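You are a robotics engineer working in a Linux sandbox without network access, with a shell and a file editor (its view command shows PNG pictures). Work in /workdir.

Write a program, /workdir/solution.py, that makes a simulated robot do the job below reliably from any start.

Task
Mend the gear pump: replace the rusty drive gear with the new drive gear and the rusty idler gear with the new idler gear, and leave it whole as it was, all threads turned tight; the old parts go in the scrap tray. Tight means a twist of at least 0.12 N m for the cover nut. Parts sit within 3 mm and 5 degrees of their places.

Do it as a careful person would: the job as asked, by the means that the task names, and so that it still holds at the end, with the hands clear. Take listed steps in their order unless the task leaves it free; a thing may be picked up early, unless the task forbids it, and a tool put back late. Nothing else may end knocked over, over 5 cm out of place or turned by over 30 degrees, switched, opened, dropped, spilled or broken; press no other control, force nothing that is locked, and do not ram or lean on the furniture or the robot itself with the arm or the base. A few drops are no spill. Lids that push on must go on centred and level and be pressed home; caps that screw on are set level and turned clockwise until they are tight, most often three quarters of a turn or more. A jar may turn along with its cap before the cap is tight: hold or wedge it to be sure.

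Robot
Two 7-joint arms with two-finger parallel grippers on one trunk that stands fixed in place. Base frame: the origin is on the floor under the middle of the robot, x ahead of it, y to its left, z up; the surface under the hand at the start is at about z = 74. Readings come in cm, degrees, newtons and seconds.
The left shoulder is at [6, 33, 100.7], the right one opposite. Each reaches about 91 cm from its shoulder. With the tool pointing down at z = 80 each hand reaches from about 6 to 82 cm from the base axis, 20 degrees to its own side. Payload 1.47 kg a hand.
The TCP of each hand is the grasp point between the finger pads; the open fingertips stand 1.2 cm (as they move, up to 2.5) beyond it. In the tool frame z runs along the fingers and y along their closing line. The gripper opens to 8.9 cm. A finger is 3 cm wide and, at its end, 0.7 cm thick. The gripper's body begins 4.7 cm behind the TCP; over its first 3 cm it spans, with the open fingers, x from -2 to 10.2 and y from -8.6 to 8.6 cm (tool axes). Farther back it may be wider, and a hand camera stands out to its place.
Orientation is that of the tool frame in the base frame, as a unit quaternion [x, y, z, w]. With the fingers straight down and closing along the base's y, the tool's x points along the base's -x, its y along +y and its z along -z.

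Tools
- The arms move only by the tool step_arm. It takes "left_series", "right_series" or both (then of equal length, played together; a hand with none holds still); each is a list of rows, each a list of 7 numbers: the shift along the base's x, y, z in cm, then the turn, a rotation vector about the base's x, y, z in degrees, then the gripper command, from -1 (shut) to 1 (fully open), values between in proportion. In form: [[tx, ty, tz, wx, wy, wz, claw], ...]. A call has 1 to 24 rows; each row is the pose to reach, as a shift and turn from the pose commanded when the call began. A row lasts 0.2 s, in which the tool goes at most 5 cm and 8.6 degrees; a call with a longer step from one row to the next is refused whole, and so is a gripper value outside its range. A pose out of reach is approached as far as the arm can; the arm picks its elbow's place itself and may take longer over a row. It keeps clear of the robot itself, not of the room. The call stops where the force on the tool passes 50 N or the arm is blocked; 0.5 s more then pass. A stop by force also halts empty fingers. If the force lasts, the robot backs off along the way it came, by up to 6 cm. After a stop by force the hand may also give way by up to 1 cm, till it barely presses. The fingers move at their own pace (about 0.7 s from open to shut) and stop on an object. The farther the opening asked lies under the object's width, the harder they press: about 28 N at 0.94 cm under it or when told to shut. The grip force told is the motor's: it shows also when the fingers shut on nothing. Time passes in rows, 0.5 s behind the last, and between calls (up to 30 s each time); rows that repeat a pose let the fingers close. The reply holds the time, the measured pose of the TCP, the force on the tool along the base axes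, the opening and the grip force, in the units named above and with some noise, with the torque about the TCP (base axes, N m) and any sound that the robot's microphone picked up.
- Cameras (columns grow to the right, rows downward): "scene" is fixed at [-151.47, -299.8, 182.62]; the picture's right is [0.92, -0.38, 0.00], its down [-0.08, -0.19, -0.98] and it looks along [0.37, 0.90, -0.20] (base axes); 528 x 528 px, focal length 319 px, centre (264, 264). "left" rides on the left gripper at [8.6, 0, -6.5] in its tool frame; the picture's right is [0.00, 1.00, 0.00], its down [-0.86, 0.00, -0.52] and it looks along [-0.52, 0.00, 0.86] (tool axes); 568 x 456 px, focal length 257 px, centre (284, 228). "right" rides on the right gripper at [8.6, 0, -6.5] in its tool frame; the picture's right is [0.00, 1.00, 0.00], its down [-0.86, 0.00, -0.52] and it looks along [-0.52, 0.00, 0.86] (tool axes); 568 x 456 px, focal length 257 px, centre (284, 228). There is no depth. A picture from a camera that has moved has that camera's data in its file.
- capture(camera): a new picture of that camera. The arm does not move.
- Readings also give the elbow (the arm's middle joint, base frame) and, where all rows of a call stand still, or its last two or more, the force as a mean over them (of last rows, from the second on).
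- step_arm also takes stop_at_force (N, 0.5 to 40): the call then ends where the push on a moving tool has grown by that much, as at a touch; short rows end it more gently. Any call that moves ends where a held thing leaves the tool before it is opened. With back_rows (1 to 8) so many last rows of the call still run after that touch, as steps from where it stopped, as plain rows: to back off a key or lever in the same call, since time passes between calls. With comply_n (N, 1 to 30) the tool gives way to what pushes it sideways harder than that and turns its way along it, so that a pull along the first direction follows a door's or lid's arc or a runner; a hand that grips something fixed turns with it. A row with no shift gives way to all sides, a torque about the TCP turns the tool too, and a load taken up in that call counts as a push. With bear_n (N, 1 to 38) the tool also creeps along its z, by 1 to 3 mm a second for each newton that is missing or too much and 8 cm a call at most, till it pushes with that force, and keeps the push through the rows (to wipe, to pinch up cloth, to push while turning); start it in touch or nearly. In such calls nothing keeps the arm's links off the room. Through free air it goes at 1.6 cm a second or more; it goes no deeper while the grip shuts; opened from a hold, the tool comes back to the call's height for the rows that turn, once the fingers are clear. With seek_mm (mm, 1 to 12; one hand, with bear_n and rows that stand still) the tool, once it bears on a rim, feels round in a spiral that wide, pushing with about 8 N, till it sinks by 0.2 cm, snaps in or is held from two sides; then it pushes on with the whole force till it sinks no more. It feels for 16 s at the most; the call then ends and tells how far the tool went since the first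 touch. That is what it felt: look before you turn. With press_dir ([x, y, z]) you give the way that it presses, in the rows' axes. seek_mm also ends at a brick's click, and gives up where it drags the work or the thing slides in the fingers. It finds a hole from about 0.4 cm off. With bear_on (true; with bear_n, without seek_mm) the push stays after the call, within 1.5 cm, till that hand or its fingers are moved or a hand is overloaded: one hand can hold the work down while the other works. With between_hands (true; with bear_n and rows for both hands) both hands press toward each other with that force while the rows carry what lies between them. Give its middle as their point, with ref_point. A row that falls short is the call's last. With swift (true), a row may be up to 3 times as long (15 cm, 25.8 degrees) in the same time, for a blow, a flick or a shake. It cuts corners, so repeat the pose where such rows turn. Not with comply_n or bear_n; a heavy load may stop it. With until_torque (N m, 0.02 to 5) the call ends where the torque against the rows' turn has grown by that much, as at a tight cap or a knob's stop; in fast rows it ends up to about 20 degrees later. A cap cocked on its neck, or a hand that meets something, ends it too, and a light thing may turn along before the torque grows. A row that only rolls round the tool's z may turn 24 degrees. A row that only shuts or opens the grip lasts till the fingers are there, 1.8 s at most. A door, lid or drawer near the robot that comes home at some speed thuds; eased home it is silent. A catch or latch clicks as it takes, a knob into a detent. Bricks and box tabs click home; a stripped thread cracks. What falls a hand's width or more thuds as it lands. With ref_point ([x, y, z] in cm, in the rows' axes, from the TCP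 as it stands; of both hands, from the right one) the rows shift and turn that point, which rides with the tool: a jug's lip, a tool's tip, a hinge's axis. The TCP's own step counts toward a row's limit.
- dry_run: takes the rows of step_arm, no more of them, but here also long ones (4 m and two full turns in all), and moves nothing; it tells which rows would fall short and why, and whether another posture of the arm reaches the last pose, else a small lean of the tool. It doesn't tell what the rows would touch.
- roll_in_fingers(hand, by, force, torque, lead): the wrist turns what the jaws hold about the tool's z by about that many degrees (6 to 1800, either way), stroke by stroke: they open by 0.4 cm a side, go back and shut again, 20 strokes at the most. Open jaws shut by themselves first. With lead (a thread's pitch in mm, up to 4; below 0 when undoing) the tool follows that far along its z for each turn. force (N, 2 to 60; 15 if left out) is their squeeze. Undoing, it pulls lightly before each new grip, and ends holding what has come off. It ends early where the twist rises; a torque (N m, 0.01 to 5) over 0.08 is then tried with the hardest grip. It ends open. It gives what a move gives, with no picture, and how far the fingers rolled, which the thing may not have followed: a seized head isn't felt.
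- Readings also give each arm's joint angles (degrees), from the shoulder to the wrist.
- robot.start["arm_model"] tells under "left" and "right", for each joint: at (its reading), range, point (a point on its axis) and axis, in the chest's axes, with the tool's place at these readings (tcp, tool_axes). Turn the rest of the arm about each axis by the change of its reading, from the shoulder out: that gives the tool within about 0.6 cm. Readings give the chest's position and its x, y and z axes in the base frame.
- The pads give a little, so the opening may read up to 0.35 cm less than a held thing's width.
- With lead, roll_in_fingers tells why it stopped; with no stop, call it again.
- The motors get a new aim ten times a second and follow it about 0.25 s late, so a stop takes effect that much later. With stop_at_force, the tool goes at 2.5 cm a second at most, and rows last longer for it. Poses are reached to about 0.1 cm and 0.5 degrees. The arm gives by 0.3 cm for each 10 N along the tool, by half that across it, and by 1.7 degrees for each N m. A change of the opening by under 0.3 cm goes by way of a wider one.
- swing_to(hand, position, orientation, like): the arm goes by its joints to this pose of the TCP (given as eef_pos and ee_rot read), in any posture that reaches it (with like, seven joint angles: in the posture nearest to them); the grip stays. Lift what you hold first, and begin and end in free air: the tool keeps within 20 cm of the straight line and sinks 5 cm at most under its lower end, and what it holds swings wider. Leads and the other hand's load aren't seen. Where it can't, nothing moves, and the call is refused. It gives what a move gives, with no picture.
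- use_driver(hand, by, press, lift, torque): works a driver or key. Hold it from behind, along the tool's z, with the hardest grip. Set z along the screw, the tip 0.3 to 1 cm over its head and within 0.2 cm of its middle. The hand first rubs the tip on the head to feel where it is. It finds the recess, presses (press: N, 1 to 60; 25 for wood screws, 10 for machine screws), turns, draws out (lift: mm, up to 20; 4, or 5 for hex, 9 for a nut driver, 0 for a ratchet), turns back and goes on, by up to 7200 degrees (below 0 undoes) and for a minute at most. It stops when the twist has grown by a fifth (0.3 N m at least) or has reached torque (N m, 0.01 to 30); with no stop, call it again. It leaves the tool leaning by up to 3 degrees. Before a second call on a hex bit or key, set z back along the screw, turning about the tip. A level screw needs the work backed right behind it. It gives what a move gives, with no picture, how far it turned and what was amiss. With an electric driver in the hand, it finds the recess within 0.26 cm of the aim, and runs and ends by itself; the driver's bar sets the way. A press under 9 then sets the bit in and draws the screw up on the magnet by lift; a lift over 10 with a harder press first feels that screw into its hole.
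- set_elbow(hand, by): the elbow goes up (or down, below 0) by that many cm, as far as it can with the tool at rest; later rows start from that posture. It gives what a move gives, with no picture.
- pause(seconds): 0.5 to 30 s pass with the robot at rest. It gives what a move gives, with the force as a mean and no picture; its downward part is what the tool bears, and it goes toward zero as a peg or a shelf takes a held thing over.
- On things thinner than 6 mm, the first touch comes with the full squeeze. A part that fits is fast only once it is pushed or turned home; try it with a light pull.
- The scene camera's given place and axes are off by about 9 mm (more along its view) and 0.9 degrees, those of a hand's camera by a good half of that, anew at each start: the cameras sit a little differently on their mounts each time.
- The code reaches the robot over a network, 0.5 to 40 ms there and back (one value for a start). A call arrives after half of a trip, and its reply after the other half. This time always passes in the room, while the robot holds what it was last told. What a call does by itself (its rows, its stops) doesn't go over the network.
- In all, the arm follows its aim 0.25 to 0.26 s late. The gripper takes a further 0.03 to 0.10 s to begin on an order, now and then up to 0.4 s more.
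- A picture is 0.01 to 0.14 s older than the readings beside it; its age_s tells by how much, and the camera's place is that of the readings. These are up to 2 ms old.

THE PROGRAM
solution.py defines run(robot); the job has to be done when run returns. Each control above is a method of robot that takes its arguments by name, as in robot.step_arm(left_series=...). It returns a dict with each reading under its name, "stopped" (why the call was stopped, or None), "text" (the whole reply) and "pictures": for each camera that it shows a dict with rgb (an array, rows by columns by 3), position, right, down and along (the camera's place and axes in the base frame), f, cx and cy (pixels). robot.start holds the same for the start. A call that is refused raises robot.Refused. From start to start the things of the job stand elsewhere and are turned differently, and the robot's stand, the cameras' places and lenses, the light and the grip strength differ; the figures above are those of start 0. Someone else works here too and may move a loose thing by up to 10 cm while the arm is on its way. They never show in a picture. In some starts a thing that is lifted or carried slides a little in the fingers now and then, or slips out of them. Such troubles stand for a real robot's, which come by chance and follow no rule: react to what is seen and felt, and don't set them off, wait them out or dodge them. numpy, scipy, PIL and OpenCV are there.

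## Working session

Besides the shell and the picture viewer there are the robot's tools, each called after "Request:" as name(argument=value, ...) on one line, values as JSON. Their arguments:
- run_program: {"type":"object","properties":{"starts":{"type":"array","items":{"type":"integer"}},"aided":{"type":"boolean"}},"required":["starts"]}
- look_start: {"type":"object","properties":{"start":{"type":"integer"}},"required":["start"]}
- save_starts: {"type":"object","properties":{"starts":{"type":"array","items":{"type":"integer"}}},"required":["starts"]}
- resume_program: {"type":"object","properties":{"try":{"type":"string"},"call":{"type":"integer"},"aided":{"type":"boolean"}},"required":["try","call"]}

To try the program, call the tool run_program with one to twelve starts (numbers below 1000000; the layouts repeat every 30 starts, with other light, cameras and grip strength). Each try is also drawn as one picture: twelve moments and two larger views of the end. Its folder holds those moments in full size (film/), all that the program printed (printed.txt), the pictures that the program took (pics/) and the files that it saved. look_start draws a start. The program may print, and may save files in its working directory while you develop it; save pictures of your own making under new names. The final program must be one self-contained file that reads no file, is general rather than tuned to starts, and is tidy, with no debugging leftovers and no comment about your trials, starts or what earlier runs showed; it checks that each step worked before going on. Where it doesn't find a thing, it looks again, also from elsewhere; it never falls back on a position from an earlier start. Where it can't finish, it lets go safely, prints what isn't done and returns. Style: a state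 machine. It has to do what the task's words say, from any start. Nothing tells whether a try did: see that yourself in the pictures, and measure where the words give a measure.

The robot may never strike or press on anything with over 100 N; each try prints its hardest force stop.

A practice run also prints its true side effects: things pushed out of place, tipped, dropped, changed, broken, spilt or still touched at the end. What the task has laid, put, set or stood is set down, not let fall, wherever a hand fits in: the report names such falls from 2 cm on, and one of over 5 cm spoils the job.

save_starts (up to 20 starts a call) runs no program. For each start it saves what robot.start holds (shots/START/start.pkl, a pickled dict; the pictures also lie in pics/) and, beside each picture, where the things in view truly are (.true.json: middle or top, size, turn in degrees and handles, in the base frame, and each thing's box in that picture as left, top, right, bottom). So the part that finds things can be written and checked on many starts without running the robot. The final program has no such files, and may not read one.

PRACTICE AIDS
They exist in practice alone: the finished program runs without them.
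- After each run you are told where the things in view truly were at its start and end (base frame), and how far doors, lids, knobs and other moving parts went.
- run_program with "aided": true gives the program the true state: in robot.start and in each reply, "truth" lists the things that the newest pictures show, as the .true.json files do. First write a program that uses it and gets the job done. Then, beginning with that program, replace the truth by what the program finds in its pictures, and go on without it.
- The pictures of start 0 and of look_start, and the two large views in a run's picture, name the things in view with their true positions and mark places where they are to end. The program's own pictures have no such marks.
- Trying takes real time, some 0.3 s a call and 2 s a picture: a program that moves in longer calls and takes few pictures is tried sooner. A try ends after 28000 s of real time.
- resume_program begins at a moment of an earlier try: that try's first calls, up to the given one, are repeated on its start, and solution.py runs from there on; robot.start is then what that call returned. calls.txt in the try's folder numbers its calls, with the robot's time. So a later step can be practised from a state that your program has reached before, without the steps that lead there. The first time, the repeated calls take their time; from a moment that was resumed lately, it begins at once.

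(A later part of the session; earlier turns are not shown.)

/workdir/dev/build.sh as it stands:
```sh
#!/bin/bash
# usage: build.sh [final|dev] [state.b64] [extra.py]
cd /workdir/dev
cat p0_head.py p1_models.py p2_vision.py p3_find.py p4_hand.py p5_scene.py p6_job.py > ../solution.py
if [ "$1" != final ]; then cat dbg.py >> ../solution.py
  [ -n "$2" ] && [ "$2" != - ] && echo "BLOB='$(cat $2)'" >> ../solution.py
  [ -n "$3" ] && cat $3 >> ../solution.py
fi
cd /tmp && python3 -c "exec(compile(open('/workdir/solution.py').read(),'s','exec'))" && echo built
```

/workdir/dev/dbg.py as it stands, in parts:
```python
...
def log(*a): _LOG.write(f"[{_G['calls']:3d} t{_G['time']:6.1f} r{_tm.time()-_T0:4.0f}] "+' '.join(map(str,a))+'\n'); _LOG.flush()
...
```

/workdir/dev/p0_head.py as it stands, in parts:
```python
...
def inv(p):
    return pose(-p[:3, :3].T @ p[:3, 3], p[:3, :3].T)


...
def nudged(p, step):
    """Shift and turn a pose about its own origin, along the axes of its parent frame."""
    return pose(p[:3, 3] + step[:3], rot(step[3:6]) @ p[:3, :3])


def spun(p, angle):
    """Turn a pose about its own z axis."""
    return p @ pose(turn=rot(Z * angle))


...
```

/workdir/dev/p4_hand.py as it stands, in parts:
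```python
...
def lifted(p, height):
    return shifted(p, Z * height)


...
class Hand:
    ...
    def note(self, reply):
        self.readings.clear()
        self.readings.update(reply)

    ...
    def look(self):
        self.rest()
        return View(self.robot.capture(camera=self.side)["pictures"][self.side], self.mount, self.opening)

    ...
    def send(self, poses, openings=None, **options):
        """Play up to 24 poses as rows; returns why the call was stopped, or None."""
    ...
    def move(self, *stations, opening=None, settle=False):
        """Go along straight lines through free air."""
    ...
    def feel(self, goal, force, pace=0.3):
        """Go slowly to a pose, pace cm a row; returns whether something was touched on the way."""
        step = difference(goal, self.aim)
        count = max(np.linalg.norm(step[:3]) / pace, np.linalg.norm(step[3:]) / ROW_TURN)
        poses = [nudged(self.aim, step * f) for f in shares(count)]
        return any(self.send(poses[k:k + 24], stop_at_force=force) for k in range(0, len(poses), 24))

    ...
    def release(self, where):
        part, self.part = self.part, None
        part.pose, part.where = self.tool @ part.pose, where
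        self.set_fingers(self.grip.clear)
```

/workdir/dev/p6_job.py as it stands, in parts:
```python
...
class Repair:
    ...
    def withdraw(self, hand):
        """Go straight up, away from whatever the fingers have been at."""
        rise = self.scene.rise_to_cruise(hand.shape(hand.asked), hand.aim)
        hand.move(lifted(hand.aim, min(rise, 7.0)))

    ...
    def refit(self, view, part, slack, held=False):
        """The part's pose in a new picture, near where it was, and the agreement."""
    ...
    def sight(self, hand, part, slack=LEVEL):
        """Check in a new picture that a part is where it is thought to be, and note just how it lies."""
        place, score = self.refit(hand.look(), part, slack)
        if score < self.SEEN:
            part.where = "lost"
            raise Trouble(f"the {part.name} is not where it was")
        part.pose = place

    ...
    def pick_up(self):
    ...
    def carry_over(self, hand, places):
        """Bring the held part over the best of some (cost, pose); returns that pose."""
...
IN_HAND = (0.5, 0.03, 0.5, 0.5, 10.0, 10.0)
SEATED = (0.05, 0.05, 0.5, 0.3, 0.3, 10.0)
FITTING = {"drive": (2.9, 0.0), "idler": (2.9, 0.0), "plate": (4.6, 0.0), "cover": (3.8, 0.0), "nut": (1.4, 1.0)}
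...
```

```bash
cd /workdir/runs/013_start4; awk '/STATE pick_up new drive/,/STATE tighten/' log.txt | sed 's/step_ l//; s/stopped in row/row/; s/(left hand): FORCE.*/FORCE/; s/stop_at_force/f/' | cut -c1-200
```

```text
[211 t 360.3 r 470] STATE pick_up new drive gear
[213 t 364.1 r 473]     n12  [47.35 25.94 87.63] F [0.5, 0.2, -0.7] T [0.02, 0.01, 0.02] op 8.89 0.1 j [98, 46, -97, 132, 52, 67, 29] 
[215 t 365.1 r 475]   LOOK 25 left
[215 t 365.1 r 475]   REFIT new drive gear  score 0.64 change [-0.01 -0.03 -0.  ] [ 0. -0. -0.] mid [47.29 26.1  78.83] y28.0 t0.0 TRUE [47.3, 26.1, 78.7] y28.0 t0
[216 t 366.7 r 476]     n2  [47.33 25.97 87.63] F [-0.06, -0.01, 0.21] T [0.0, 0.01, 0.0] op 3.0 0.0 j [98, 46, -97, 132, 52, 67, 29] 
[217 t 369.2 r 478]     n10 {'f': 6} [47.21 26.18 82.65] F [-0.2, 0.4, -0.3] T [0.03, 0.02, -0.03] op 3.0 0.1 j [93, 47, -88, 134, 57, 60, 27] 
[218 t 370.0 r 478]     n1  [47.33 26.08 82.26] F [0.6, 0.7, -0.6] T [-0.01, -0.02, -0.04] op 3.0 0.1 j [92, 47, -87, 134, 57, 60, 27] 
[219 t 370.7 r 479]     n1  [47.32 26.07 81.95] F [0.6, 0.5, -0.3] T [0.01, 0.01, -0.05] op 3.0 0.0 j [92, 47, -86, 134, 58, 59, 26] 
[220 t 372.1 r 480]     n2  [47.32 26.09 81.95] F [-0.16, 0.26, -0.16] T [0.05, 0.01, 0.02] op 1.4 27.9 j [92, 47, -86, 134, 57, 60, 27] 
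[221 t 373.0 r 481]     n2 {'f': 15} [47.27 26.02 82.91] F [-0.2, -0.8, -2.9] T [-0.01, -0.04, -0.04] op 1.4 27.8 j [93, 46, -88, 134, 56, 61, 27] 
[221 t 373.0 r 481] STATE mount new drive gear
[223 t 375.2 r 483]     n8  [51.11 15.27 95.4 ] F [0.9, 0.9, -3.1] T [-0.02, -0.01, 0.03] op 1.4 27.8 j [97, 40, -92, 111, 42, 76, 21] 
[225 t 376.2 r 485]   LOOK 26 left
[225 t 376.2 r 485]   REFIT new drive gear held score 0.47 change [-0.1  -0.04  0.11] [ 0.2  0.7 -0.4] mid [50.94 15.21 92.13] y0.5 t0.7 TRUE [51.1, 15.3, 92.2] y0.0 t0
[226 t 377.4 r 486]     n2  [51.26 15.28 88.07] F [0.3, 0.2, -1.3] T [0.0, 0.04, -0.01] op 1.4 27.6 j [93, 44, -84, 117, 48, 68, 17] 
[227 t 378.2 r 487]     n1  [51.11 15.33 87.46] F [-0.6, 0.9, -2.4] T [0.03, -0.02, 0.01] op 1.4 27.7 j [93, 44, -83, 117, 49, 67, 17] 
[228 t 378.9 r 488]     n1  [51.22 15.52 86.95] F [-0.9, 0.6, -2.9] T [0.0, 0.02, -0.02] op 1.4 27.9 j [92, 44, -82, 118, 49, 67, 16] 
[229 t 380.4 r 489]     n13 {'f': 4} [51.08 15.39 86.21] F [0.5, -0.9, -1.9] T [-0.04, -0.02, 0.03] op 1.4 28.4 j [92, 44, -82, 118, 50, 66, 16] row 4 FORCE
[230 t 381.1 r 490]     n1  [51.34 15.42 86.81] F [-0.3, 0.2, -3.0] T [-0.02, 0.01, 0.0] op 1.4 28.2 j [92, 44, -82, 117, 49, 66, 17] 
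[231 t 381.9 r 491]     n1  [51.33 15.39 86.49] F [1.7, -0.6, -2.4] T [0.0, 0.0, 0.03] op 1.4 27.9 j [91, 44, -82, 118, 50, 66, 16] 
[232 t 383.4 r 492]     n11 {'f': 4} [51.25 15.4  85.6 ] F [0.5, 0.1, -2.2] T [0.01, -0.05, -0.02] op 1.4 27.7 j [91, 44, -80, 118, 50, 65, 16] row 5 FORCE
[233 t 384.4 r 493]     n2  [51.23 15.28 85.87] F [0.4, 1.0, -2.4] T [0.03, -0.04, 0.02] op 1.4 28.0 j [91, 42, -79, 118, 48, 64, 8] 
[234 t 385.6 r 494]     n9 {'f': 4} [51.21 15.32 85.48] F [0.3, -0.4, -2.5] T [-0.02, 0.01, 0.0] op 1.4 27.7 j [90, 42, -79, 118, 48, 64, 8] row 3 FORCE
[235 t 386.6 r 495]     n2  [51.22 15.41 85.75] F [0.6, -0.6, -2.9] T [0.01, 0.0, -0.01] op 1.35 27.8 j [91, 44, -81, 118, 50, 65, 21] 
[236 t 387.7 r 497]     n9 {'f': 4} [51.18 15.39 85.51] F [-0.2, -0.3, -2.9] T [0.01, 0.0, 0.01] op 1.35 27.6 j [91, 44, -80, 118, 50, 64, 21] row 3 FORCE
[237 t 388.7 r 498]     n2  [51.18 15.33 85.68] F [-0.1, 0.2, -2.6] T [0.07, -0.01, 0.0] op 1.35 27.4 j [90, 40, -78, 119, 46, 62, 4] 
[238 t 389.9 r 499]     n9 {'f': 4} [51.22 15.35 85.5 ] F [0.4, -0.6, -2.1] T [-0.05, -0.03, 0.01] op 1.35 28.1 j [90, 40, -77, 119, 46, 62, 4] row 3 FORCE
[239 t 390.9 r 500]     n2  [51.2  15.35 85.8 ] F [-0.3, -0.7, -1.0] T [0.0, 0.0, -0.01] op 1.35 28.1 j [91, 44, -80, 118, 49, 65, 27] 
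[240 t 393.2 r 503]     n9 {'f': 4} [51.08 15.31 83.6 ] F [-0.3, 0.0, -2.9] T [-0.02, 0.01, 0.0] op 1.35 28.1 j [90, 45, -78, 119, 52, 63, 25] row 9 FORCE
[241 t 394.4 r 504]     n2  [51.17 15.33 83.6 ] F [0.03, 0.11, -0.55] T [-0.01, 0.0, 0.0] op 3.05 0.1 j [89, 45, -77, 119, 52, 63, 25] 
[242 t 395.4 r 505]     n2  [51.23 15.52 90.22] F [-0.2, 0.1, 0.2] T [0.01, 0.0, 0.01] op 3.05 0.0 j [94, 41, -86, 116, 44, 69, 29] 
[244 t 396.4 r 506]   LOOK 27 left
[244 t 396.4 r 506]   REFIT new drive gear  score 0.64 change [-0.01 -0.02 -0.06] [ 0.  -0.  -2.4] mid [50.99 15.3  80.4 ] y7.6 t0.1 TRUE [51.0, 15.3, 80.3] y8.0 t0
[244 t 396.4 r 506] STATE pick_up new idler gear
[246 t 398.8 r 509]     n4  [61.25 12.7  87.27] F [-0.9, -0.3, 0.2] T [0.03, -0.03, 0.04] op 8.89 0.0 j [69, 51, -69, 92, 50, 72, 27] 
[248 t 399.8 r 510]   LOOK 28 left
[248 t 399.8 r 510]   REFIT new idler gear  score 0.63 change [-0.02  0.01 -0.  ] [ 0.  -0.  -0.2] mid [61.26 12.59 77.48] y20.4 t0.0 TRUE [61.3, 12.6, 77.4] y-70.0 t0
[249 t 401.4 r 511]     n2  [61.26 12.7  87.26] F [0.01, 0.15, 0.08] T [0.04, 0.0, 0.05] op 2.97 0.1 j [69, 51, -69, 92, 50, 72, 27] 
[250 t 403.9 r 513]     n10 {'f': 6} [61.3  12.64 82.4 ] F [0.9, -0.4, -0.9] T [0.03, -0.01, 0.02] op 2.97 0.1 j [68, 55, -65, 94, 54, 68, 25] 
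[251 t 404.6 r 514]     n1  [61.18 12.48 82.06] F [0.8, 0.2, 0.5] T [-0.01, -0.02, 0.03] op 2.97 0.0 j [68, 55, -65, 94, 54, 67, 25] 
[252 t 405.4 r 514]     n1  [61.18 12.65 81.83] F [0.3, -0.2, -0.4] T [-0.03, -0.03, -0.03] op 2.97 0.1 j [68, 55, -65, 94, 54, 67, 25] 
[253 t 406.5 r 516]     n2  [61.18 12.64 81.81] F [0.07, -0.15, 0.08] T [0.0, 0.0, 0.0] op 1.39 28.3 j [68, 55, -65, 94, 54, 67, 24] 
[254 t 407.4 r 517]     n2 {'f': 15} [61.26 12.65 82.79] F [0.5, -0.5, -1.7] T [-0.03, 0.02, -0.01] op 1.39 27.6 j [68, 54, -65, 94, 53, 68, 25] 
[254 t 407.4 r 517] STATE mount new idler gear
[256 t 409.6 r 520]     n7  [51.05 11.87 95.27] F [0.5, -0.5, -1.8] T [0.0, 0.03, -0.01] op 1.39 27.6 j [98, 42, -91, 109, 44, 77, 46] 
[258 t 410.7 r 522]   LOOK 29 left
[258 t 410.7 r 522]   REFIT new idler gear held score 0.51 change [ 0.03 -0.03 -0.06] [-0.2 -1.8  0. ] mid [51.11 11.9  90.98] y37.3 t1.8 TRUE [51.2, 11.9, 90.9] y-53.0 t1
[259 t 411.8 r 523]     n2  [50.92 11.77 87.9 ] F [-0.4, 0.3, -2.1] T [0.03, 0.01, -0.03] op 1.39 27.8 j [96, 46, -83, 116, 49, 66, 44] 
[260 t 412.5 r 524]     n1  [50.82 11.51 87.13] F [0.4, 0.6, -1.3] T [-0.04, -0.01, 0.02] op 1.39 28.1 j [96, 46, -82, 116, 49, 66, 44] 
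[261 t 413.2 r 525]     n1  [51.   11.43 86.53] F [0.3, -0.9, -1.1] T [-0.03, 0.02, 0.01] op 1.39 28.2 j [95, 47, -81, 115, 50, 66, 44] 
[262 t 414.5 r 526]     n13 {'f': 4} [50.91 11.44 86.11] F [1.3, 0.2, -2.1] T [0.01, -0.02, -0.03] op 1.39 28.1 j [95, 48, -81, 116, 51, 66, 44] row 3 FORCE
[263 t 415.2 r 527]     n1  [51.13 11.45 86.61] F [0.1, 0.5, -2.9] T [-0.01, -0.02, -0.01] op 1.39 27.5 j [95, 47, -82, 116, 51, 66, 44] 
[264 t 416.0 r 528]     n1  [51.11 11.55 86.41] F [0.4, 0.8, -1.4] T [0.0, 0.0, -0.03] op 1.39 27.7 j [95, 47, -81, 116, 50, 65, 43] 
[265 t 417.0 r 529]     n12 {'f': 4} [51.12 11.55 86.3 ] F [-0.9, 0.1, -1.1] T [-0.01, 0.0, -0.03] op 1.39 27.7 j [95, 47, -81, 116, 50, 65, 43] row 2 FORCE
[266 t 417.8 r 530]     n1  [50.85 11.67 86.75] F [0.8, -0.9, -1.4] T [0.02, -0.02, -0.06] op 1.39 27.7 j [96, 47, -82, 116, 50, 66, 44] 
[267 t 418.5 r 531]     n1  [50.83 11.69 86.61] F [-0.1, -1.3, -1.8] T [-0.01, 0.01, 0.0] op 1.39 27.9 j [96, 47, -82, 116, 50, 65, 44] 
[268 t 419.9 r 532]     n13 {'f': 4} [50.81 11.64 86.12] F [-0.3, -1.8, -1.1] T [-0.07, -0.05, 0.02] op 1.39 28.0 j [96, 47, -81, 117, 51, 65, 44] row 4 FORCE
[269 t 420.7 r 533]     n1  [50.93 11.42 86.59] F [-0.4, -0.4, -1.4] T [-0.03, 0.02, 0.02] op 1.39 27.6 j [95, 47, -81, 115, 50, 66, 44] 
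[270 t 421.5 r 534]     n1  [50.92 11.38 86.46] F [-0.1, -0.1, -1.8] T [0.01, 0.01, 0.02] op 1.39 28.4 j [96, 47, -81, 116, 50, 65, 44] 
[271 t 422.6 r 535]     n12 {'f': 4} [50.91 11.49 86.06] F [-0.3, 0.5, -2.8] T [0.0, 0.01, -0.04] op 1.39 28.0 j [95, 47, -81, 116, 50, 65, 44] row 3 FORCE
[272 t 423.4 r 536]     n1  [51.   11.61 86.6 ] F [-0.3, 0.9, -2.2] T [0.01, 0.01, 0.02] op 1.39 27.6 j [95, 46, -81, 116, 50, 65, 44] 
[273 t 424.1 r 537]     n1  [51.05 11.64 86.33] F [0.1, -0.3, -2.3] T [-0.03, 0.01, -0.01] op 1.39 27.7 j [95, 46, -81, 116, 50, 65, 44] 
[274 t 425.2 r 538]     n12 {'f': 4} [51.01 11.64 86.14] F [-0.4, -0.3, -2.2] T [0.02, 0.03, -0.03] op 1.39 27.9 j [95, 46, -81, 116, 50, 65, 44] row 3 FORCE
[275 t 426.0 r 539]     n1  [50.79 11.56 86.68] F [0.6, 0.2, -2.2] T [0.0, -0.01, -0.02] op 1.39 27.8 j [96, 46, -82, 116, 50, 65, 44] 
[276 t 426.7 r 540]     n1  [50.72 11.51 86.48] F [0.2, 0.5, -2.3] T [-0.03, -0.02, 0.04] op 1.39 27.9 j [96, 46, -81, 116, 50, 65, 44] 
[277 t 428.0 r 542]     n12 {'f': 4} [50.78 11.54 86.12] F [0.6, 0.1, -0.4] T [0.02, -0.05, 0.01] op 1.39 27.5 j [96, 46, -81, 117, 50, 64, 44] row 3 FORCE
[278 t 428.8 r 542]     n1  [50.93 11.5  86.68] F [0.4, 0.5, -1.7] T [0.03, 0.0, -0.01] op 1.39 28.6 j [95, 46, -81, 116, 49, 65, 44] 
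[279 t 429.5 r 543]     n1  [51.09 11.42 86.39] F [0.2, -0.2, -1.2] T [-0.02, 0.04, 0.02] op 1.39 27.9 j [95, 46, -80, 116, 50, 65, 44] 
[280 t 430.6 r 545]     n12 {'f': 4} [51.05 11.47 86.2 ] F [-0.8, -0.1, -1.3] T [-0.02, -0.02, -0.04] op 1.39 28.1 j [95, 46, -80, 116, 50, 65, 44] row 3 FORCE
[281 t 431.4 r 546]     n1  [50.88 11.61 86.62] F [-0.2, 0.4, -1.9] T [-0.03, 0.01, 0.0] op 1.39 27.5 j [95, 46, -81, 116, 49, 65, 44] 
[282 t 432.1 r 547]     n1  [50.88 11.73 86.53] F [0.2, -0.2, -1.2] T [-0.01, 0.0, -0.02] op 1.39 27.7 j [96, 46, -81, 116, 49, 64, 44] 
[283 t 435.2 r 551]     n13 {'f': 4} [50.89 11.64 83.44] F [-0.9, -1.3, -2.2] T [-0.05, 0.0, 0.0] op 1.36 27.7 j [93, 47, -77, 118, 52, 61, 43] row 13 FORCE
[284 t 436.4 r 552]     n2  [50.9  11.64 83.44] F [-0.06, -0.22, -0.08] T [0.0, 0.0, -0.01] op 3.05 0.0 j [93, 47, -77, 118, 52, 61, 43] 
[285 t 437.3 r 552]     n2  [50.9  11.46 90.14] F [0.0, -0.1, 0.5] T [0.0, 0.02, 0.0] op 3.05 0.2 j [98, 43, -85, 114, 45, 67, 47] 
[287 t 438.4 r 554]   LOOK 30 left
[287 t 438.4 r 554]   REFIT new idler gear  score 0.67 change [-0.02 -0.01 -0.01] [ 0.  -0.   1.6] mid [50.98 11.71 79.09] y39.1 t0.0 TRUE [51.0, 11.7, 79.0] y-51.0 t0
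[287 t 438.4 r 554] STATE pick_up wear plate
[289 t 441.0 r 556]     n9  [37.95 34.87 82.06] F [0.7, 0.0, -0.2] T [-0.01, 0.0, 0.0] op 8.87 0.0 j [111, 32, -110, 156, 44, 46, 9] 
[291 t 442.0 r 557]   LOOK 31 left
[291 t 442.0 r 557]   REFIT wear plate  score 0.55 change [ 0.08  0.01 -0.01] [-0.  -0.   0.9] mid [38.04 35.02 74.49] y-44.0 t0.2 TRUE [38.1, 35.1, 74.4] y-135.0 t0
[292 t 443.4 r 558]     n2  [37.98 34.86 82.07] F [0.0, -0.07, -0.04] T [-0.01, -0.02, 0.03] op 7.18 0.1 j [112, 32, -110, 156, 44, 46, 9] 
[293 t 445.9 r 560]     n10 {'f': 6} [38.03 35.03 77.06] F [-0.3, 0.5, -0.9] T [0.02, -0.02, 0.01] op 7.18 0.0 j [96, 22, -91, 157, 45, 32, 10] 
[294 t 446.6 r 561]     n1  [38.03 34.95 76.76] F [0.0, -0.3, -0.5] T [0.0, 0.02, -0.02] op 7.18 0.0 j [94, 21, -89, 157, 45, 31, 10] 
[295 t 447.4 r 561]     n1  [38.05 35.01 76.44] F [0.3, -0.2, 0.3] T [0.02, 0.0, 0.0] op 7.18 0.1 j [92, 21, -87, 157, 45, 30, 10] 
[296 t 448.7 r 563]     n2  [38.03 34.99 76.45] F [0.0, 0.23, 0.21] T [-0.01, 0.0, -0.01] op 5.6 27.4 j [92, 21, -88, 157, 45, 30, 10] 
[297 t 449.8 r 564]     n2 {'f': 15} [37.97 35.1  77.46] F [-1.2, 0.2, -3.0] T [0.02, 0.0, -0.01] op 5.6 27.9 j [98, 22, -94, 157, 45, 33, 10] 
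[297 t 449.8 r 564] STATE mount wear plate
[299 t 454.0 r 570]     n17  [51.04 13.58 89.89] F [0.2, 0.4, -3.2] T [0.02, 0.0, 0.0] op 5.6 27.5 j [141, -20, -113, 118, -22, 56, -51] 
[301 t 455.1 r 572]   LOOK 32 left
[301 t 455.1 r 573]   REFIT wear plate held score 0.56 change [ 0.01 -0.05  0.08] [-0.1  0.1  0.1] mid [50.99 13.6  87.83] y179.9 t0.2 TRUE [51.0, 13.5, 87.8] y90.0 t0
[302 t 455.9 r 573]     n1  [50.88 13.56 89.14] F [-0.2, 0.2, -4.3] T [0.01, -0.05, 0.0] op 5.6 27.8 j [142, -20, -114, 118, -23, 56, -50] 
[303 t 456.7 r 574]     n1  [51.01 13.55 88.45] F [-0.1, -0.3, -4.8] T [0.03, -0.02, -0.01] op 5.6 27.8 j [142, -21, -114, 119, -24, 54, -49] 
[304 t 457.4 r 575]     n1  [50.92 13.54 87.95] F [0.3, -0.1, -2.9] T [0.01, -0.02, 0.02] op 5.6 27.7 j [143, -22, -115, 119, -25, 54, -48] 
[305 t 461.9 r 581]     n19 {'f': 4} [50.99 13.54 83.01] F [0.1, -0.2, -2.9] T [0.06, -0.02, 0.04] op 5.6 27.7 j [148, -27, -122, 121, -32, 49, -44] row 19 FORCE
[306 t 463.1 r 582]     n2  [51.   13.54 83.01] F [-0.1, 0.1, -0.51] T [0.01, -0.03, 0.03] op 7.21 0.0 j [148, -27, -122, 121, -32, 49, -44] 
[307 t 464.0 r 583]     n2  [50.86 13.52 89.41] F [-0.3, 0.5, 0.1] T [-0.08, 0.0, -0.01] op 7.21 0.1 j [141, -20, -113, 118, -22, 56, -50] 
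[309 t 465.1 r 585]   LOOK 33 left
[309 t 465.1 r 585]   REFIT wear plate  score 0.74 change [-0.01  0.06 -0.15] [ 0.  -0.   0.3] mid [50.99 13.58 80.86] y-179.7 t0.0 TRUE [51.0, 13.4, 80.9] y90.0 t0
[309 t 465.1 r 585] STATE pick_up pump cover
[311 t 467.4 r 586]     n8  [59.93 33.17 82.11] F [0.5, 0.4, 0.8] T [0.01, 0.04, 0.01] op 8.88 0.0 j [134, -36, -128, 109, -35, 52, -67] 
[313 t 468.4 r 588]   LOOK 34 left
[313 t 468.4 r 588]   REFIT pump cover  score 0.51 change [ 0.11  0.08 -0.  ] [ 0.  -0.   0.1] mid [60.11 33.14 74.9 ] y0.3 t0.1 TRUE [60.1, 33.1, 75.0] y-90.0 t0
[314 t 469.8 r 589]     n2  [59.88 33.13 82.09] F [-0.15, 0.03, 0.1] T [0.02, 0.0, -0.02] op 7.21 0.2 j [134, -36, -128, 110, -35, 52, -67] 
[315 t 472.4 r 591]     n10 {'f': 6} [60.08 33.1  77.08] F [-1.2, -0.1, -1.0] T [-0.01, 0.0, -0.01] op 7.21 0.1 j [137, -41, -132, 109, -41, 48, -63] 
[316 t 473.1 r 591]     n1  [60.1  33.07 76.81] F [-0.8, 1.1, 0.5] T [-0.03, -0.02, 0.04] op 7.21 0.0 j [137, -42, -133, 109, -41, 48, -63] 
[317 t 473.8 r 592]     n1  [60.1  33.21 76.47] F [1.5, -0.1, -0.1] T [-0.02, -0.01, 0.0] op 7.21 0.0 j [137, -42, -133, 109, -42, 48, -63] 
[318 t 475.2 r 593]     n2  [60.08 33.21 76.48] F [-0.22, 0.04, 0.44] T [-0.09, -0.11, 0.02] op 5.61 27.9 j [137, -42, -133, 109, -42, 48, -63] 
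[319 t 476.2 r 595]     n2 {'f': 15} [60.03 33.19 77.47] F [0.7, 0.2, -3.1] T [0.0, 0.01, 0.04] op 5.61 27.7 j [137, -41, -133, 109, -40, 48, -64] 
[319 t 476.2 r 595] STATE mount pump cover
[321 t 478.8 r 600]     n9  [50.83 13.26 90.03] F [0.4, 0.8, -2.7] T [0.02, 0.01, 0.0] op 5.61 27.5 j [141, -20, -113, 117, -22, 57, -50] 
[323 t 479.8 r 603]   LOOK 35 left
[323 t 479.8 r 603]   REFIT pump cover held score 0.51 change [-0.09 -0.04  0.14] [-0.2 -0.3 -0.2] mid [50.87 13.29 88.33] y0.3 t0.5 TRUE [50.9, 13.2, 88.6] y-90.0 t0
[324 t 480.7 r 604]     n1  [50.87 13.29 89.23] F [0.0, -0.6, -2.5] T [-0.02, 0.04, 0.04] op 5.61 28.1 j [141, -20, -113, 118, -23, 56, -50] 
[325 t 481.5 r 606]     n1  [50.99 13.54 88.68] F [-0.2, -1.1, -3.1] T [0.01, 0.01, -0.01] op 5.61 28.4 j [141, -21, -114, 119, -24, 55, -49] 
[326 t 482.2 r 607]     n1  [50.94 13.52 87.93] F [-0.8, -0.5, -2.1] T [0.04, 0.02, -0.05] op 5.61 27.9 j [142, -22, -114, 119, -25, 54, -49] 
[327 t 486.0 r 615]     n16 {'f': 4} [51.02 13.59 83.85] F [-0.2, -0.5, -1.5] T [0.02, 0.02, -0.01] op 5.61 28.2 j [147, -27, -120, 121, -30, 50, -45] row 16 FORCE
[328 t 487.2 r 617]     n2  [51.03 13.58 83.86] F [-0.2, -0.09, -0.58] T [0.01, 0.01, -0.04] op 7.18 0.1 j [147, -27, -120, 120, -30, 50, -45] 
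[329 t 488.1 r 618]     n2  [51.2  13.6  89.59] F [0.5, -0.1, -0.2] T [-0.06, 0.01, -0.01] op 7.16 0.1 j [141, -21, -113, 118, -23, 56, -50] 
[331 t 489.2 r 619]   LOOK 36 left
[331 t 489.2 r 619]   REFIT pump cover  score 0.67 change [ 0.05  0.15 -0.15] [-0.2  0.   0.4] mid [51.05 13.67 82.06] y0.4 t0.2 TRUE [51.0, 13.5, 82.4] y-90.0 t0
[331 t 489.2 r 619] STATE pick_up cover nut
[333 t 491.5 r 621]     n7  [38.11 13.16 82.5 ] F [0.2, -0.7, -0.6] T [0.01, -0.01, 0.03] op 8.9 0.2 j [134, 13, -101, 146, 20, 39, -43] 
[335 t 492.5 r 623]   LOOK 37 left
[335 t 492.5 r 623]   REFIT cover nut  score 0.63 change [ 0.  0. -0.] [ 0.  0. -1.] mid [38.04 13.05 74.85] y178.9 t0.1 TRUE [38.0, 13.0, 74.7] y27.0 t0 | [38.1, 21.0, 74.7] y28.0 t0
[336 t 494.0 r 625]     n2  [38.13 13.15 82.49] F [0.26, 0.33, -0.04] T [0.02, 0.04, 0.01] op 2.98 0.0 j [135, 13, -102, 146, 20, 39, -43] 
[337 t 496.6 r 627]     n10 {'f': 6} [38.01 13.13 77.57] F [0.5, -1.0, -0.1] T [0.0, -0.02, 0.01] op 2.98 0.2 j [100, 14, -65, 147, 26, 30, -49] 
[338 t 497.3 r 628]     n1  [38.02 13.02 77.24] F [-0.8, 0.3, -0.6] T [0.0, 0.05, -0.03] op 2.98 0.0 j [100, 15, -64, 147, 27, 29, -48] 
[339 t 498.0 r 628]     n1  [38.   13.05 77.05] F [-0.7, 0.1, -0.2] T [-0.01, -0.01, 0.0] op 2.98 0.0 j [98, 15, -63, 147, 28, 29, -50] 
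[340 t 499.2 r 629]     n2  [37.99 13.05 77.05] F [0.03, -0.26, 0.04] T [0.01, 0.01, 0.01] op 1.7 27.8 j [98, 15, -63, 147, 28, 29, -50] 
[341 t 500.1 r 631]     n2 {'f': 15} [37.99 13.04 77.86] F [0.5, 0.1, -1.4] T [-0.02, 0.01, 0.0] op 1.7 27.7 j [102, 13, -66, 147, 24, 30, -47] 
[341 t 500.1 r 631] STATE mount cover nut
[343 t 504.1 r 639]     n15  [51.02 19.37 90.59] F [0.2, -0.3, -0.3] T [-0.01, 0.04, 0.0] op 1.7 27.7 j [94, 46, -92, 119, 49, 72, 101] 
[345 t 505.2 r 641]   LOOK 38 left
[345 t 505.2 r 641]   REFIT cover nut held score 0.56 change [-0.09 -0.02  0.04] [-0.1  2.3 -3. ] mid [51.05 19.28 88.37] y2.7 t2.5 TRUE [51.0, 19.4, 88.3] y-149.0 t0 | [38.1, 21.0, 74.7] y28.0 t0
[346 t 506.2 r 643]     n1  [50.93 19.51 88.97] F [0.6, 0.2, 0.0] T [-0.04, 0.01, -0.03] op 1.7 28.1 j [94, 45, -90, 122, 52, 68, 97] 
[347 t 506.9 r 644]     n1  [50.94 19.51 88.36] F [-0.7, -0.4, -0.3] T [0.01, -0.02, 0.02] op 1.7 27.9 j [94, 45, -89, 122, 52, 68, 96] 
[348 t 507.7 r 645]     n1  [50.96 19.47 87.65] F [0.5, -0.1, -0.8] T [-0.07, -0.01, 0.04] op 1.7 28.3 j [94, 45, -89, 123, 53, 66, 96] 
[349 t 508.9 r 647]     n4 {'f': 4} [50.94 19.59 87.26] F [-0.4, 0.9, 0.4] T [-0.02, 0.0, -0.02] op 1.7 27.8 j [93, 45, -88, 123, 53, 66, 96] row 3 FORCE
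[350 t 509.6 r 648]     n1  [51.2  19.48 87.71] F [-0.1, -0.3, 0.1] T [0.01, -0.02, 0.03] op 1.7 27.6 j [92, 45, -88, 122, 53, 67, 96] 
[351 t 510.4 r 649]     n1  [51.05 19.5  87.56] F [-0.3, -0.3, 0.3] T [-0.01, -0.04, 0.0] op 1.7 28.4 j [93, 45, -88, 122, 52, 67, 96] 
[352 t 511.5 r 651]     n4 {'f': 4} [51.17 19.45 87.3 ] F [0.1, 0.2, 0.2] T [0.02, 0.0, -0.03] op 1.7 27.6 j [92, 45, -87, 122, 53, 66, 96] row 3 FORCE
[353 t 512.2 r 651]     n1  [50.7  19.59 87.76] F [-1.2, 0.4, -0.8] T [0.03, 0.01, -0.01] op 1.7 27.9 j [94, 45, -89, 123, 52, 67, 96] 
[354 t 513.0 r 652]     n1  [50.78 19.61 87.54] F [-0.5, -0.5, -0.2] T [0.03, -0.07, -0.01] op 1.7 27.8 j [94, 45, -89, 123, 53, 66, 96] 
[355 t 514.1 r 654]     n4 {'f': 4} [50.84 19.65 87.29] F [-0.1, 0.8, 0.3] T [0.0, 0.01, 0.01] op 1.7 27.4 j [93, 45, -88, 123, 53, 66, 96] row 3 FORCE
[356 t 514.9 r 655]     n1  [50.93 19.34 87.75] F [0.3, -0.1, -0.9] T [0.0, 0.0, 0.0] op 1.7 27.6 j [94, 45, -88, 122, 52, 66, 96] 
[357 t 515.6 r 656]     n1  [50.99 19.31 87.61] F [0.4, 0.2, -0.3] T [0.0, 0.0, -0.02] op 1.7 27.9 j [93, 45, -88, 122, 52, 67, 97] 
[358 t 516.9 r 658]     n4 {'f': 4} [51.   19.31 87.27] F [-0.6, 0.2, 1.4] T [-0.03, -0.02, 0.02] op 1.7 28.3 j [93, 45, -87, 122, 53, 66, 97] row 4 FORCE
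[359 t 517.7 r 658]     n1  [51.04 19.66 87.66] F [-0.8, 0.2, 0.5] T [0.0, -0.05, 0.02] op 1.7 27.9 j [93, 44, -88, 122, 53, 66, 96] 
[360 t 518.4 r 660]     n1  [51.06 19.63 87.53] F [0.4, -0.7, -0.4] T [0.02, -0.02, -0.01] op 1.7 28.0 j [93, 45, -88, 122, 52, 66, 96] 
[361 t 519.6 r 662]     n4 {'f': 4} [51.06 19.62 87.3 ] F [0.0, 0.4, 0.2] T [-0.04, 0.01, 0.04] op 1.7 28.5 j [93, 45, -88, 122, 53, 66, 96] row 3 FORCE
[362 t 520.3 r 663]     n1  [50.78 19.47 87.8 ] F [-0.5, -1.7, -0.2] T [-0.01, 0.02, -0.02] op 1.7 28.1 j [94, 44, -88, 122, 52, 67, 97] 
[363 t 521.1 r 664]     n1  [50.74 19.41 87.57] F [-0.2, -0.4, -0.7] T [0.0, 0.0, -0.02] op 1.7 27.7 j [94, 44, -88, 123, 52, 66, 96] 
[364 t 522.3 r 665]     n4 {'f': 4} [50.73 19.53 87.3 ] F [-1.0, 0.0, 0.3] T [-0.01, 0.01, -0.02] op 1.7 28.0 j [94, 44, -88, 123, 52, 66, 96] row 4 FORCE
[365 t 523.1 r 666]     n1  [51.1  19.45 87.72] F [-0.8, 1.4, 0.0] T [0.01, 0.01, 0.0] op 1.7 27.8 j [93, 44, -88, 122, 52, 66, 96] 
[366 t 523.8 r 667]     n1  [51.12 19.4  87.61] F [0.6, -1.3, -1.1] T [0.0, 0.01, 0.0] op 1.7 28.3 j [92, 44, -88, 122, 52, 66, 96] 
[367 t 525.0 r 669]     n4 {'f': 4} [51.16 19.32 87.3 ] F [0.2, 0.1, -0.6] T [0.01, 0.01, -0.02] op 1.7 27.8 j [92, 44, -87, 122, 52, 66, 96] row 3 FORCE
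[368 t 525.8 r 670]     n1  [50.89 19.68 87.8 ] F [-0.1, -0.5, 0.2] T [0.04, 0.01, -0.03] op 1.7 28.0 j [94, 44, -88, 123, 52, 66, 96] 
[369 t 526.5 r 671]     n1  [50.9  19.7  87.57] F [0.4, 1.6, -0.2] T [0.02, 0.02, -0.01] op 1.7 28.3 j [93, 44, -88, 123, 52, 66, 96] 
[370 t 527.6 r 673]     n4 {'f': 4} [50.91 19.71 87.3 ] F [0.4, 0.3, 0.6] T [-0.04, -0.03, -0.04] op 1.7 28.2 j [93, 44, -88, 123, 52, 65, 96] row 3 FORCE
[371 t 528.4 r 674]     n1  [50.81 19.38 87.78] F [0.8, 0.2, -0.5] T [0.0, 0.04, 0.03] op 1.7 27.7 j [93, 44, -88, 122, 52, 66, 97] 
[372 t 529.1 r 675]     n1  [50.79 19.35 87.61] F [0.6, -0.4, 0.1] T [0.0, -0.03, 0.0] op 1.7 27.9 j [94, 44, -88, 123, 52, 66, 97] 
[373 t 530.5 r 677]     n4 {'f': 4} [50.95 19.37 86.9 ] F [3.7, -0.9, 0.2] T [-0.01, -0.03, 0.01] op 1.7 28.2 j [93, 44, -87, 123, 53, 65, 96] row 4 FORCE
[374 t 531.7 r 678]     n2  [50.87 19.24 86.92] F [0.33, -0.01, -0.17] T [-0.01, -0.01, -0.01] op 3.05 0.1 j [93, 44, -87, 123, 53, 65, 97] 
[374 t 531.7 r 678] STATE tighten cover nut
```

```bash
cd /workdir/dev; ls ../runs/013_start4/*.b64 | xargs -n1 basename | tr '\n' ' '; sed -n 215,226p ../runs/013_start4/calls.txt | cut -c1-200; cat > x2.py <<'E'
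def SCRIPT(j):
    L=j.left; sc=j.scene
    def elbow(by):
        r=j.robot.set_elbow(hand='left',by=by); L.note(r); log('ELBOW',r['left_elbow'],r['text'].split('\n')[-1])
    def trial(seat,err,keep=False):
        part=L.part; first,rests=FITTING[part.kind]
        tool=nudged(seat,np.array(err,float))@inv(part.pose)
        log('TRIAL',part.name,err,'tool',tool[:3,3])
        L.move(lifted(tool,first+1.5))
        for a in range(4):
            L.feel(lifted(L.aim,tool[2,3]+rests-0.5-L.aim[2,3]),4)
            h=L.tool[2,3]-tool[2,3]; log('   height %.2f'%h,'off',(L.tool-tool)[:2,3])
            if h<rests+0.3: break
            L.send([L.aim]*2,bear_n=8,seek_mm=4,press_dir=[0,0,-1]); log('   SEEK',L.readings['text'].split('head pan')[-1].replace('\n',' / ')); L.aim=L.tool
            h=L.tool[2,3]-tool[2,3]; log('   height %.2f'%h,'off',(L.tool-tool)[:2,3])
            if h<rests+0.3: break
        if not keep:
            L.feel(lifted(L.aim,tool[2,3]+first+1.5-L.aim[2,3]),15,pace=0.5)
            v=L.look(); j.refit(v,part,IN_HAND,held=True)
    def trials(errs):
        part=L.part
        seats=[(0.0,spun(part.seat,a)) for a in range(0,360,{'plate':360,'cover':360}.get(part.kind,30))]
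        seat=j.carry_over(L,seats); elbow(15)
        v=L.look(); j.refit(v,part,IN_HAND,held=True)
        for e in errs: trial(seat,e)
        trial(seat,[0]*6,True)
        L.release('stud' if part.kind=='nut' else 'pump'); part.pose=lifted(seat,FITTING[part.kind][1]); j.withdraw(L); j.sight(L,part,SEATED); j.jobs.pop(0)
    trials([[0]*6,[.25,0,0,0,0,0],[0,-.38,0,0,0,0],[0,0,0,0,3,0]])
    j.pick_up(); trials([[0]*6,[0,0,0,0,0,8],[-.2,.2,0,0,0,0]])
    j.pick_up(); trials([[.3,0,0,0,0,0],[0,0,0,0,0,2.5]])
    j.pick_up(); trials([[0,.3,0,0,0,0],[.2,0,0,0,0,2]])
    j.pick_up(); trials([[0]*6,[.25,0,0,0,0,0],[0,-.35,0,0,0,0],[0,0,0,3,0,0]])
E
./build.sh dev ../runs/013_start4/s0221_mount.b64 x2.py
```

```text
s0068_unscrew.b64 s0095_set_aside.b64 s0103_unscrew.b64 s0130_set_aside.b64 s0138_pick_up.b64 s0146_set_aside.b64 s0154_pick_up.b64 s0162_set_aside.b64 s0170_pick_up.b64 s0178_scrap.b64 s0193_pick_up.b64 s0201_scrap.b64 s0211_pick_up.b64 s0221_mount.b64 s0244_pick_up.b64 s0254_mount.b64 s0287_pick_up.b64 s0297_mount.b64 s0309_pick_up.b64 s0319_mount.b64 s0331_pick_up.b64 s0341_mount.b64 s0374_tighten.b64 s0406_pick_up.b64 s0416_mount.b64 s0425_tighten.b64 s0456_finish.b64 215 365.1 s capture
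216 366.7 s step_arm
217 369.2 s step_arm
218 370.0 s step_arm
219 370.7 s step_arm
220 372.1 s step_arm
221 373.0 s step_arm
222 373.1 s dry_run
223 375.2 s step_arm
224 376.2 s pause
225 376.3 s capture
226 377.4 s step_arm
built
```

Request:
resume_program(try="013_start4", call=221, aided=true)

```text
start 4: the program crashed; ended at 687 s after 180 calls; force stops 1, the hardest at 50 N; side effects: gp nut0 is still touched; picture: runs/014_start4/film.png
truly, at the start (base frame, cm): new drive gear middle [47.3, 26.1, 78.7], turned 28.0 degrees; new idler gear middle [61.3, 12.6, 77.4], turned -70.0 degrees; wear plate middle [51.0, 13.5, 80.9], turned -90.0 degrees; pump cover middle [51.0, 13.5, 82.4], turned -90.0 degrees; cover nut middle [51.0, 19.3, 83.7], turned -90.0 degrees; cover nut middle [51.0, 7.7, 83.7], turned -90.0 degrees; rusty drive gear middle [51.0, 15.3, 80.3], turned -90.0 degrees; scrap top [40.0, -12.5, 74.4], turned -90.0 degrees; scrap tray middle [40.0, -12.5, 75.7], turned -90.0 degrees
truly, at the end (base frame, cm): wear plate middle [51.0, 13.5, 80.9], turned -90.0 degrees; pump cover middle [50.9, 13.5, 82.4], turned -90.0 degrees; cover nut middle [51.0, 19.3, 84.6], turned 30.0 degrees; cover nut middle [38.1, 21.0, 74.7], turned 29.0 degrees; rusty drive gear middle [41.6, -15.8, 76.4], turned -39.0 degrees; rusty idler gear middle [38.0, -9.5, 76.4], turned -8.0 degrees; scrap top [40.0, -12.5, 74.4], turned -90.0 degrees; leaflet middle [76.8, 0.0, 87.3], turned -93.0 degrees; scrap tray middle [40.0, -12.5, 75.7], turned -90.0 degrees; turning holder middle [44.3, -83.2, 78.3], turned -90.0 degrees
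Traceback (most recent call last):
  File "solution.py", line 1625, in run
    if globals().get('SCRIPT'): return SCRIPT(j)
                                       ~~~~~~^^^
  File "solution.py", line 1659, in SCRIPT
    j.pick_up(); trials([[0]*6,[.25,0,0,0,0,0],[0,-.35,0,0,0,0],[0,0,0,3,0,0]])
                 ~~~~~~^^^^^^^^^^^^^^^^^^^^^^^^^^^^^^^^^^^^^^^^^^^^^^^^^^^^^^^^
  File "solution.py", line 1653, in trials
    trial(seat,[0]*6,True)
    ~~~~~^^^^^^^^^^^^^^^^^
  File "solution.py", line 1636, in trial
    L.move(lifted(tool,first+1.5))
    ~~~~~~^^^^^^^^^^^^^^^^^^^^^^^^
  File "solution.py", line 884, in move
    raise Trouble(f"the {self.side} hand fell {off:.1f} cm and {askew:.0f} degrees short ({stopped})")
<run_path>.Trouble: the left hand fell 1.7 cm and 1 degrees short (stopped in row 1 (left hand): the force on the tool passed its limit at 50 N (the readings are from after the stop); the commanded pose is now the measured one)
```

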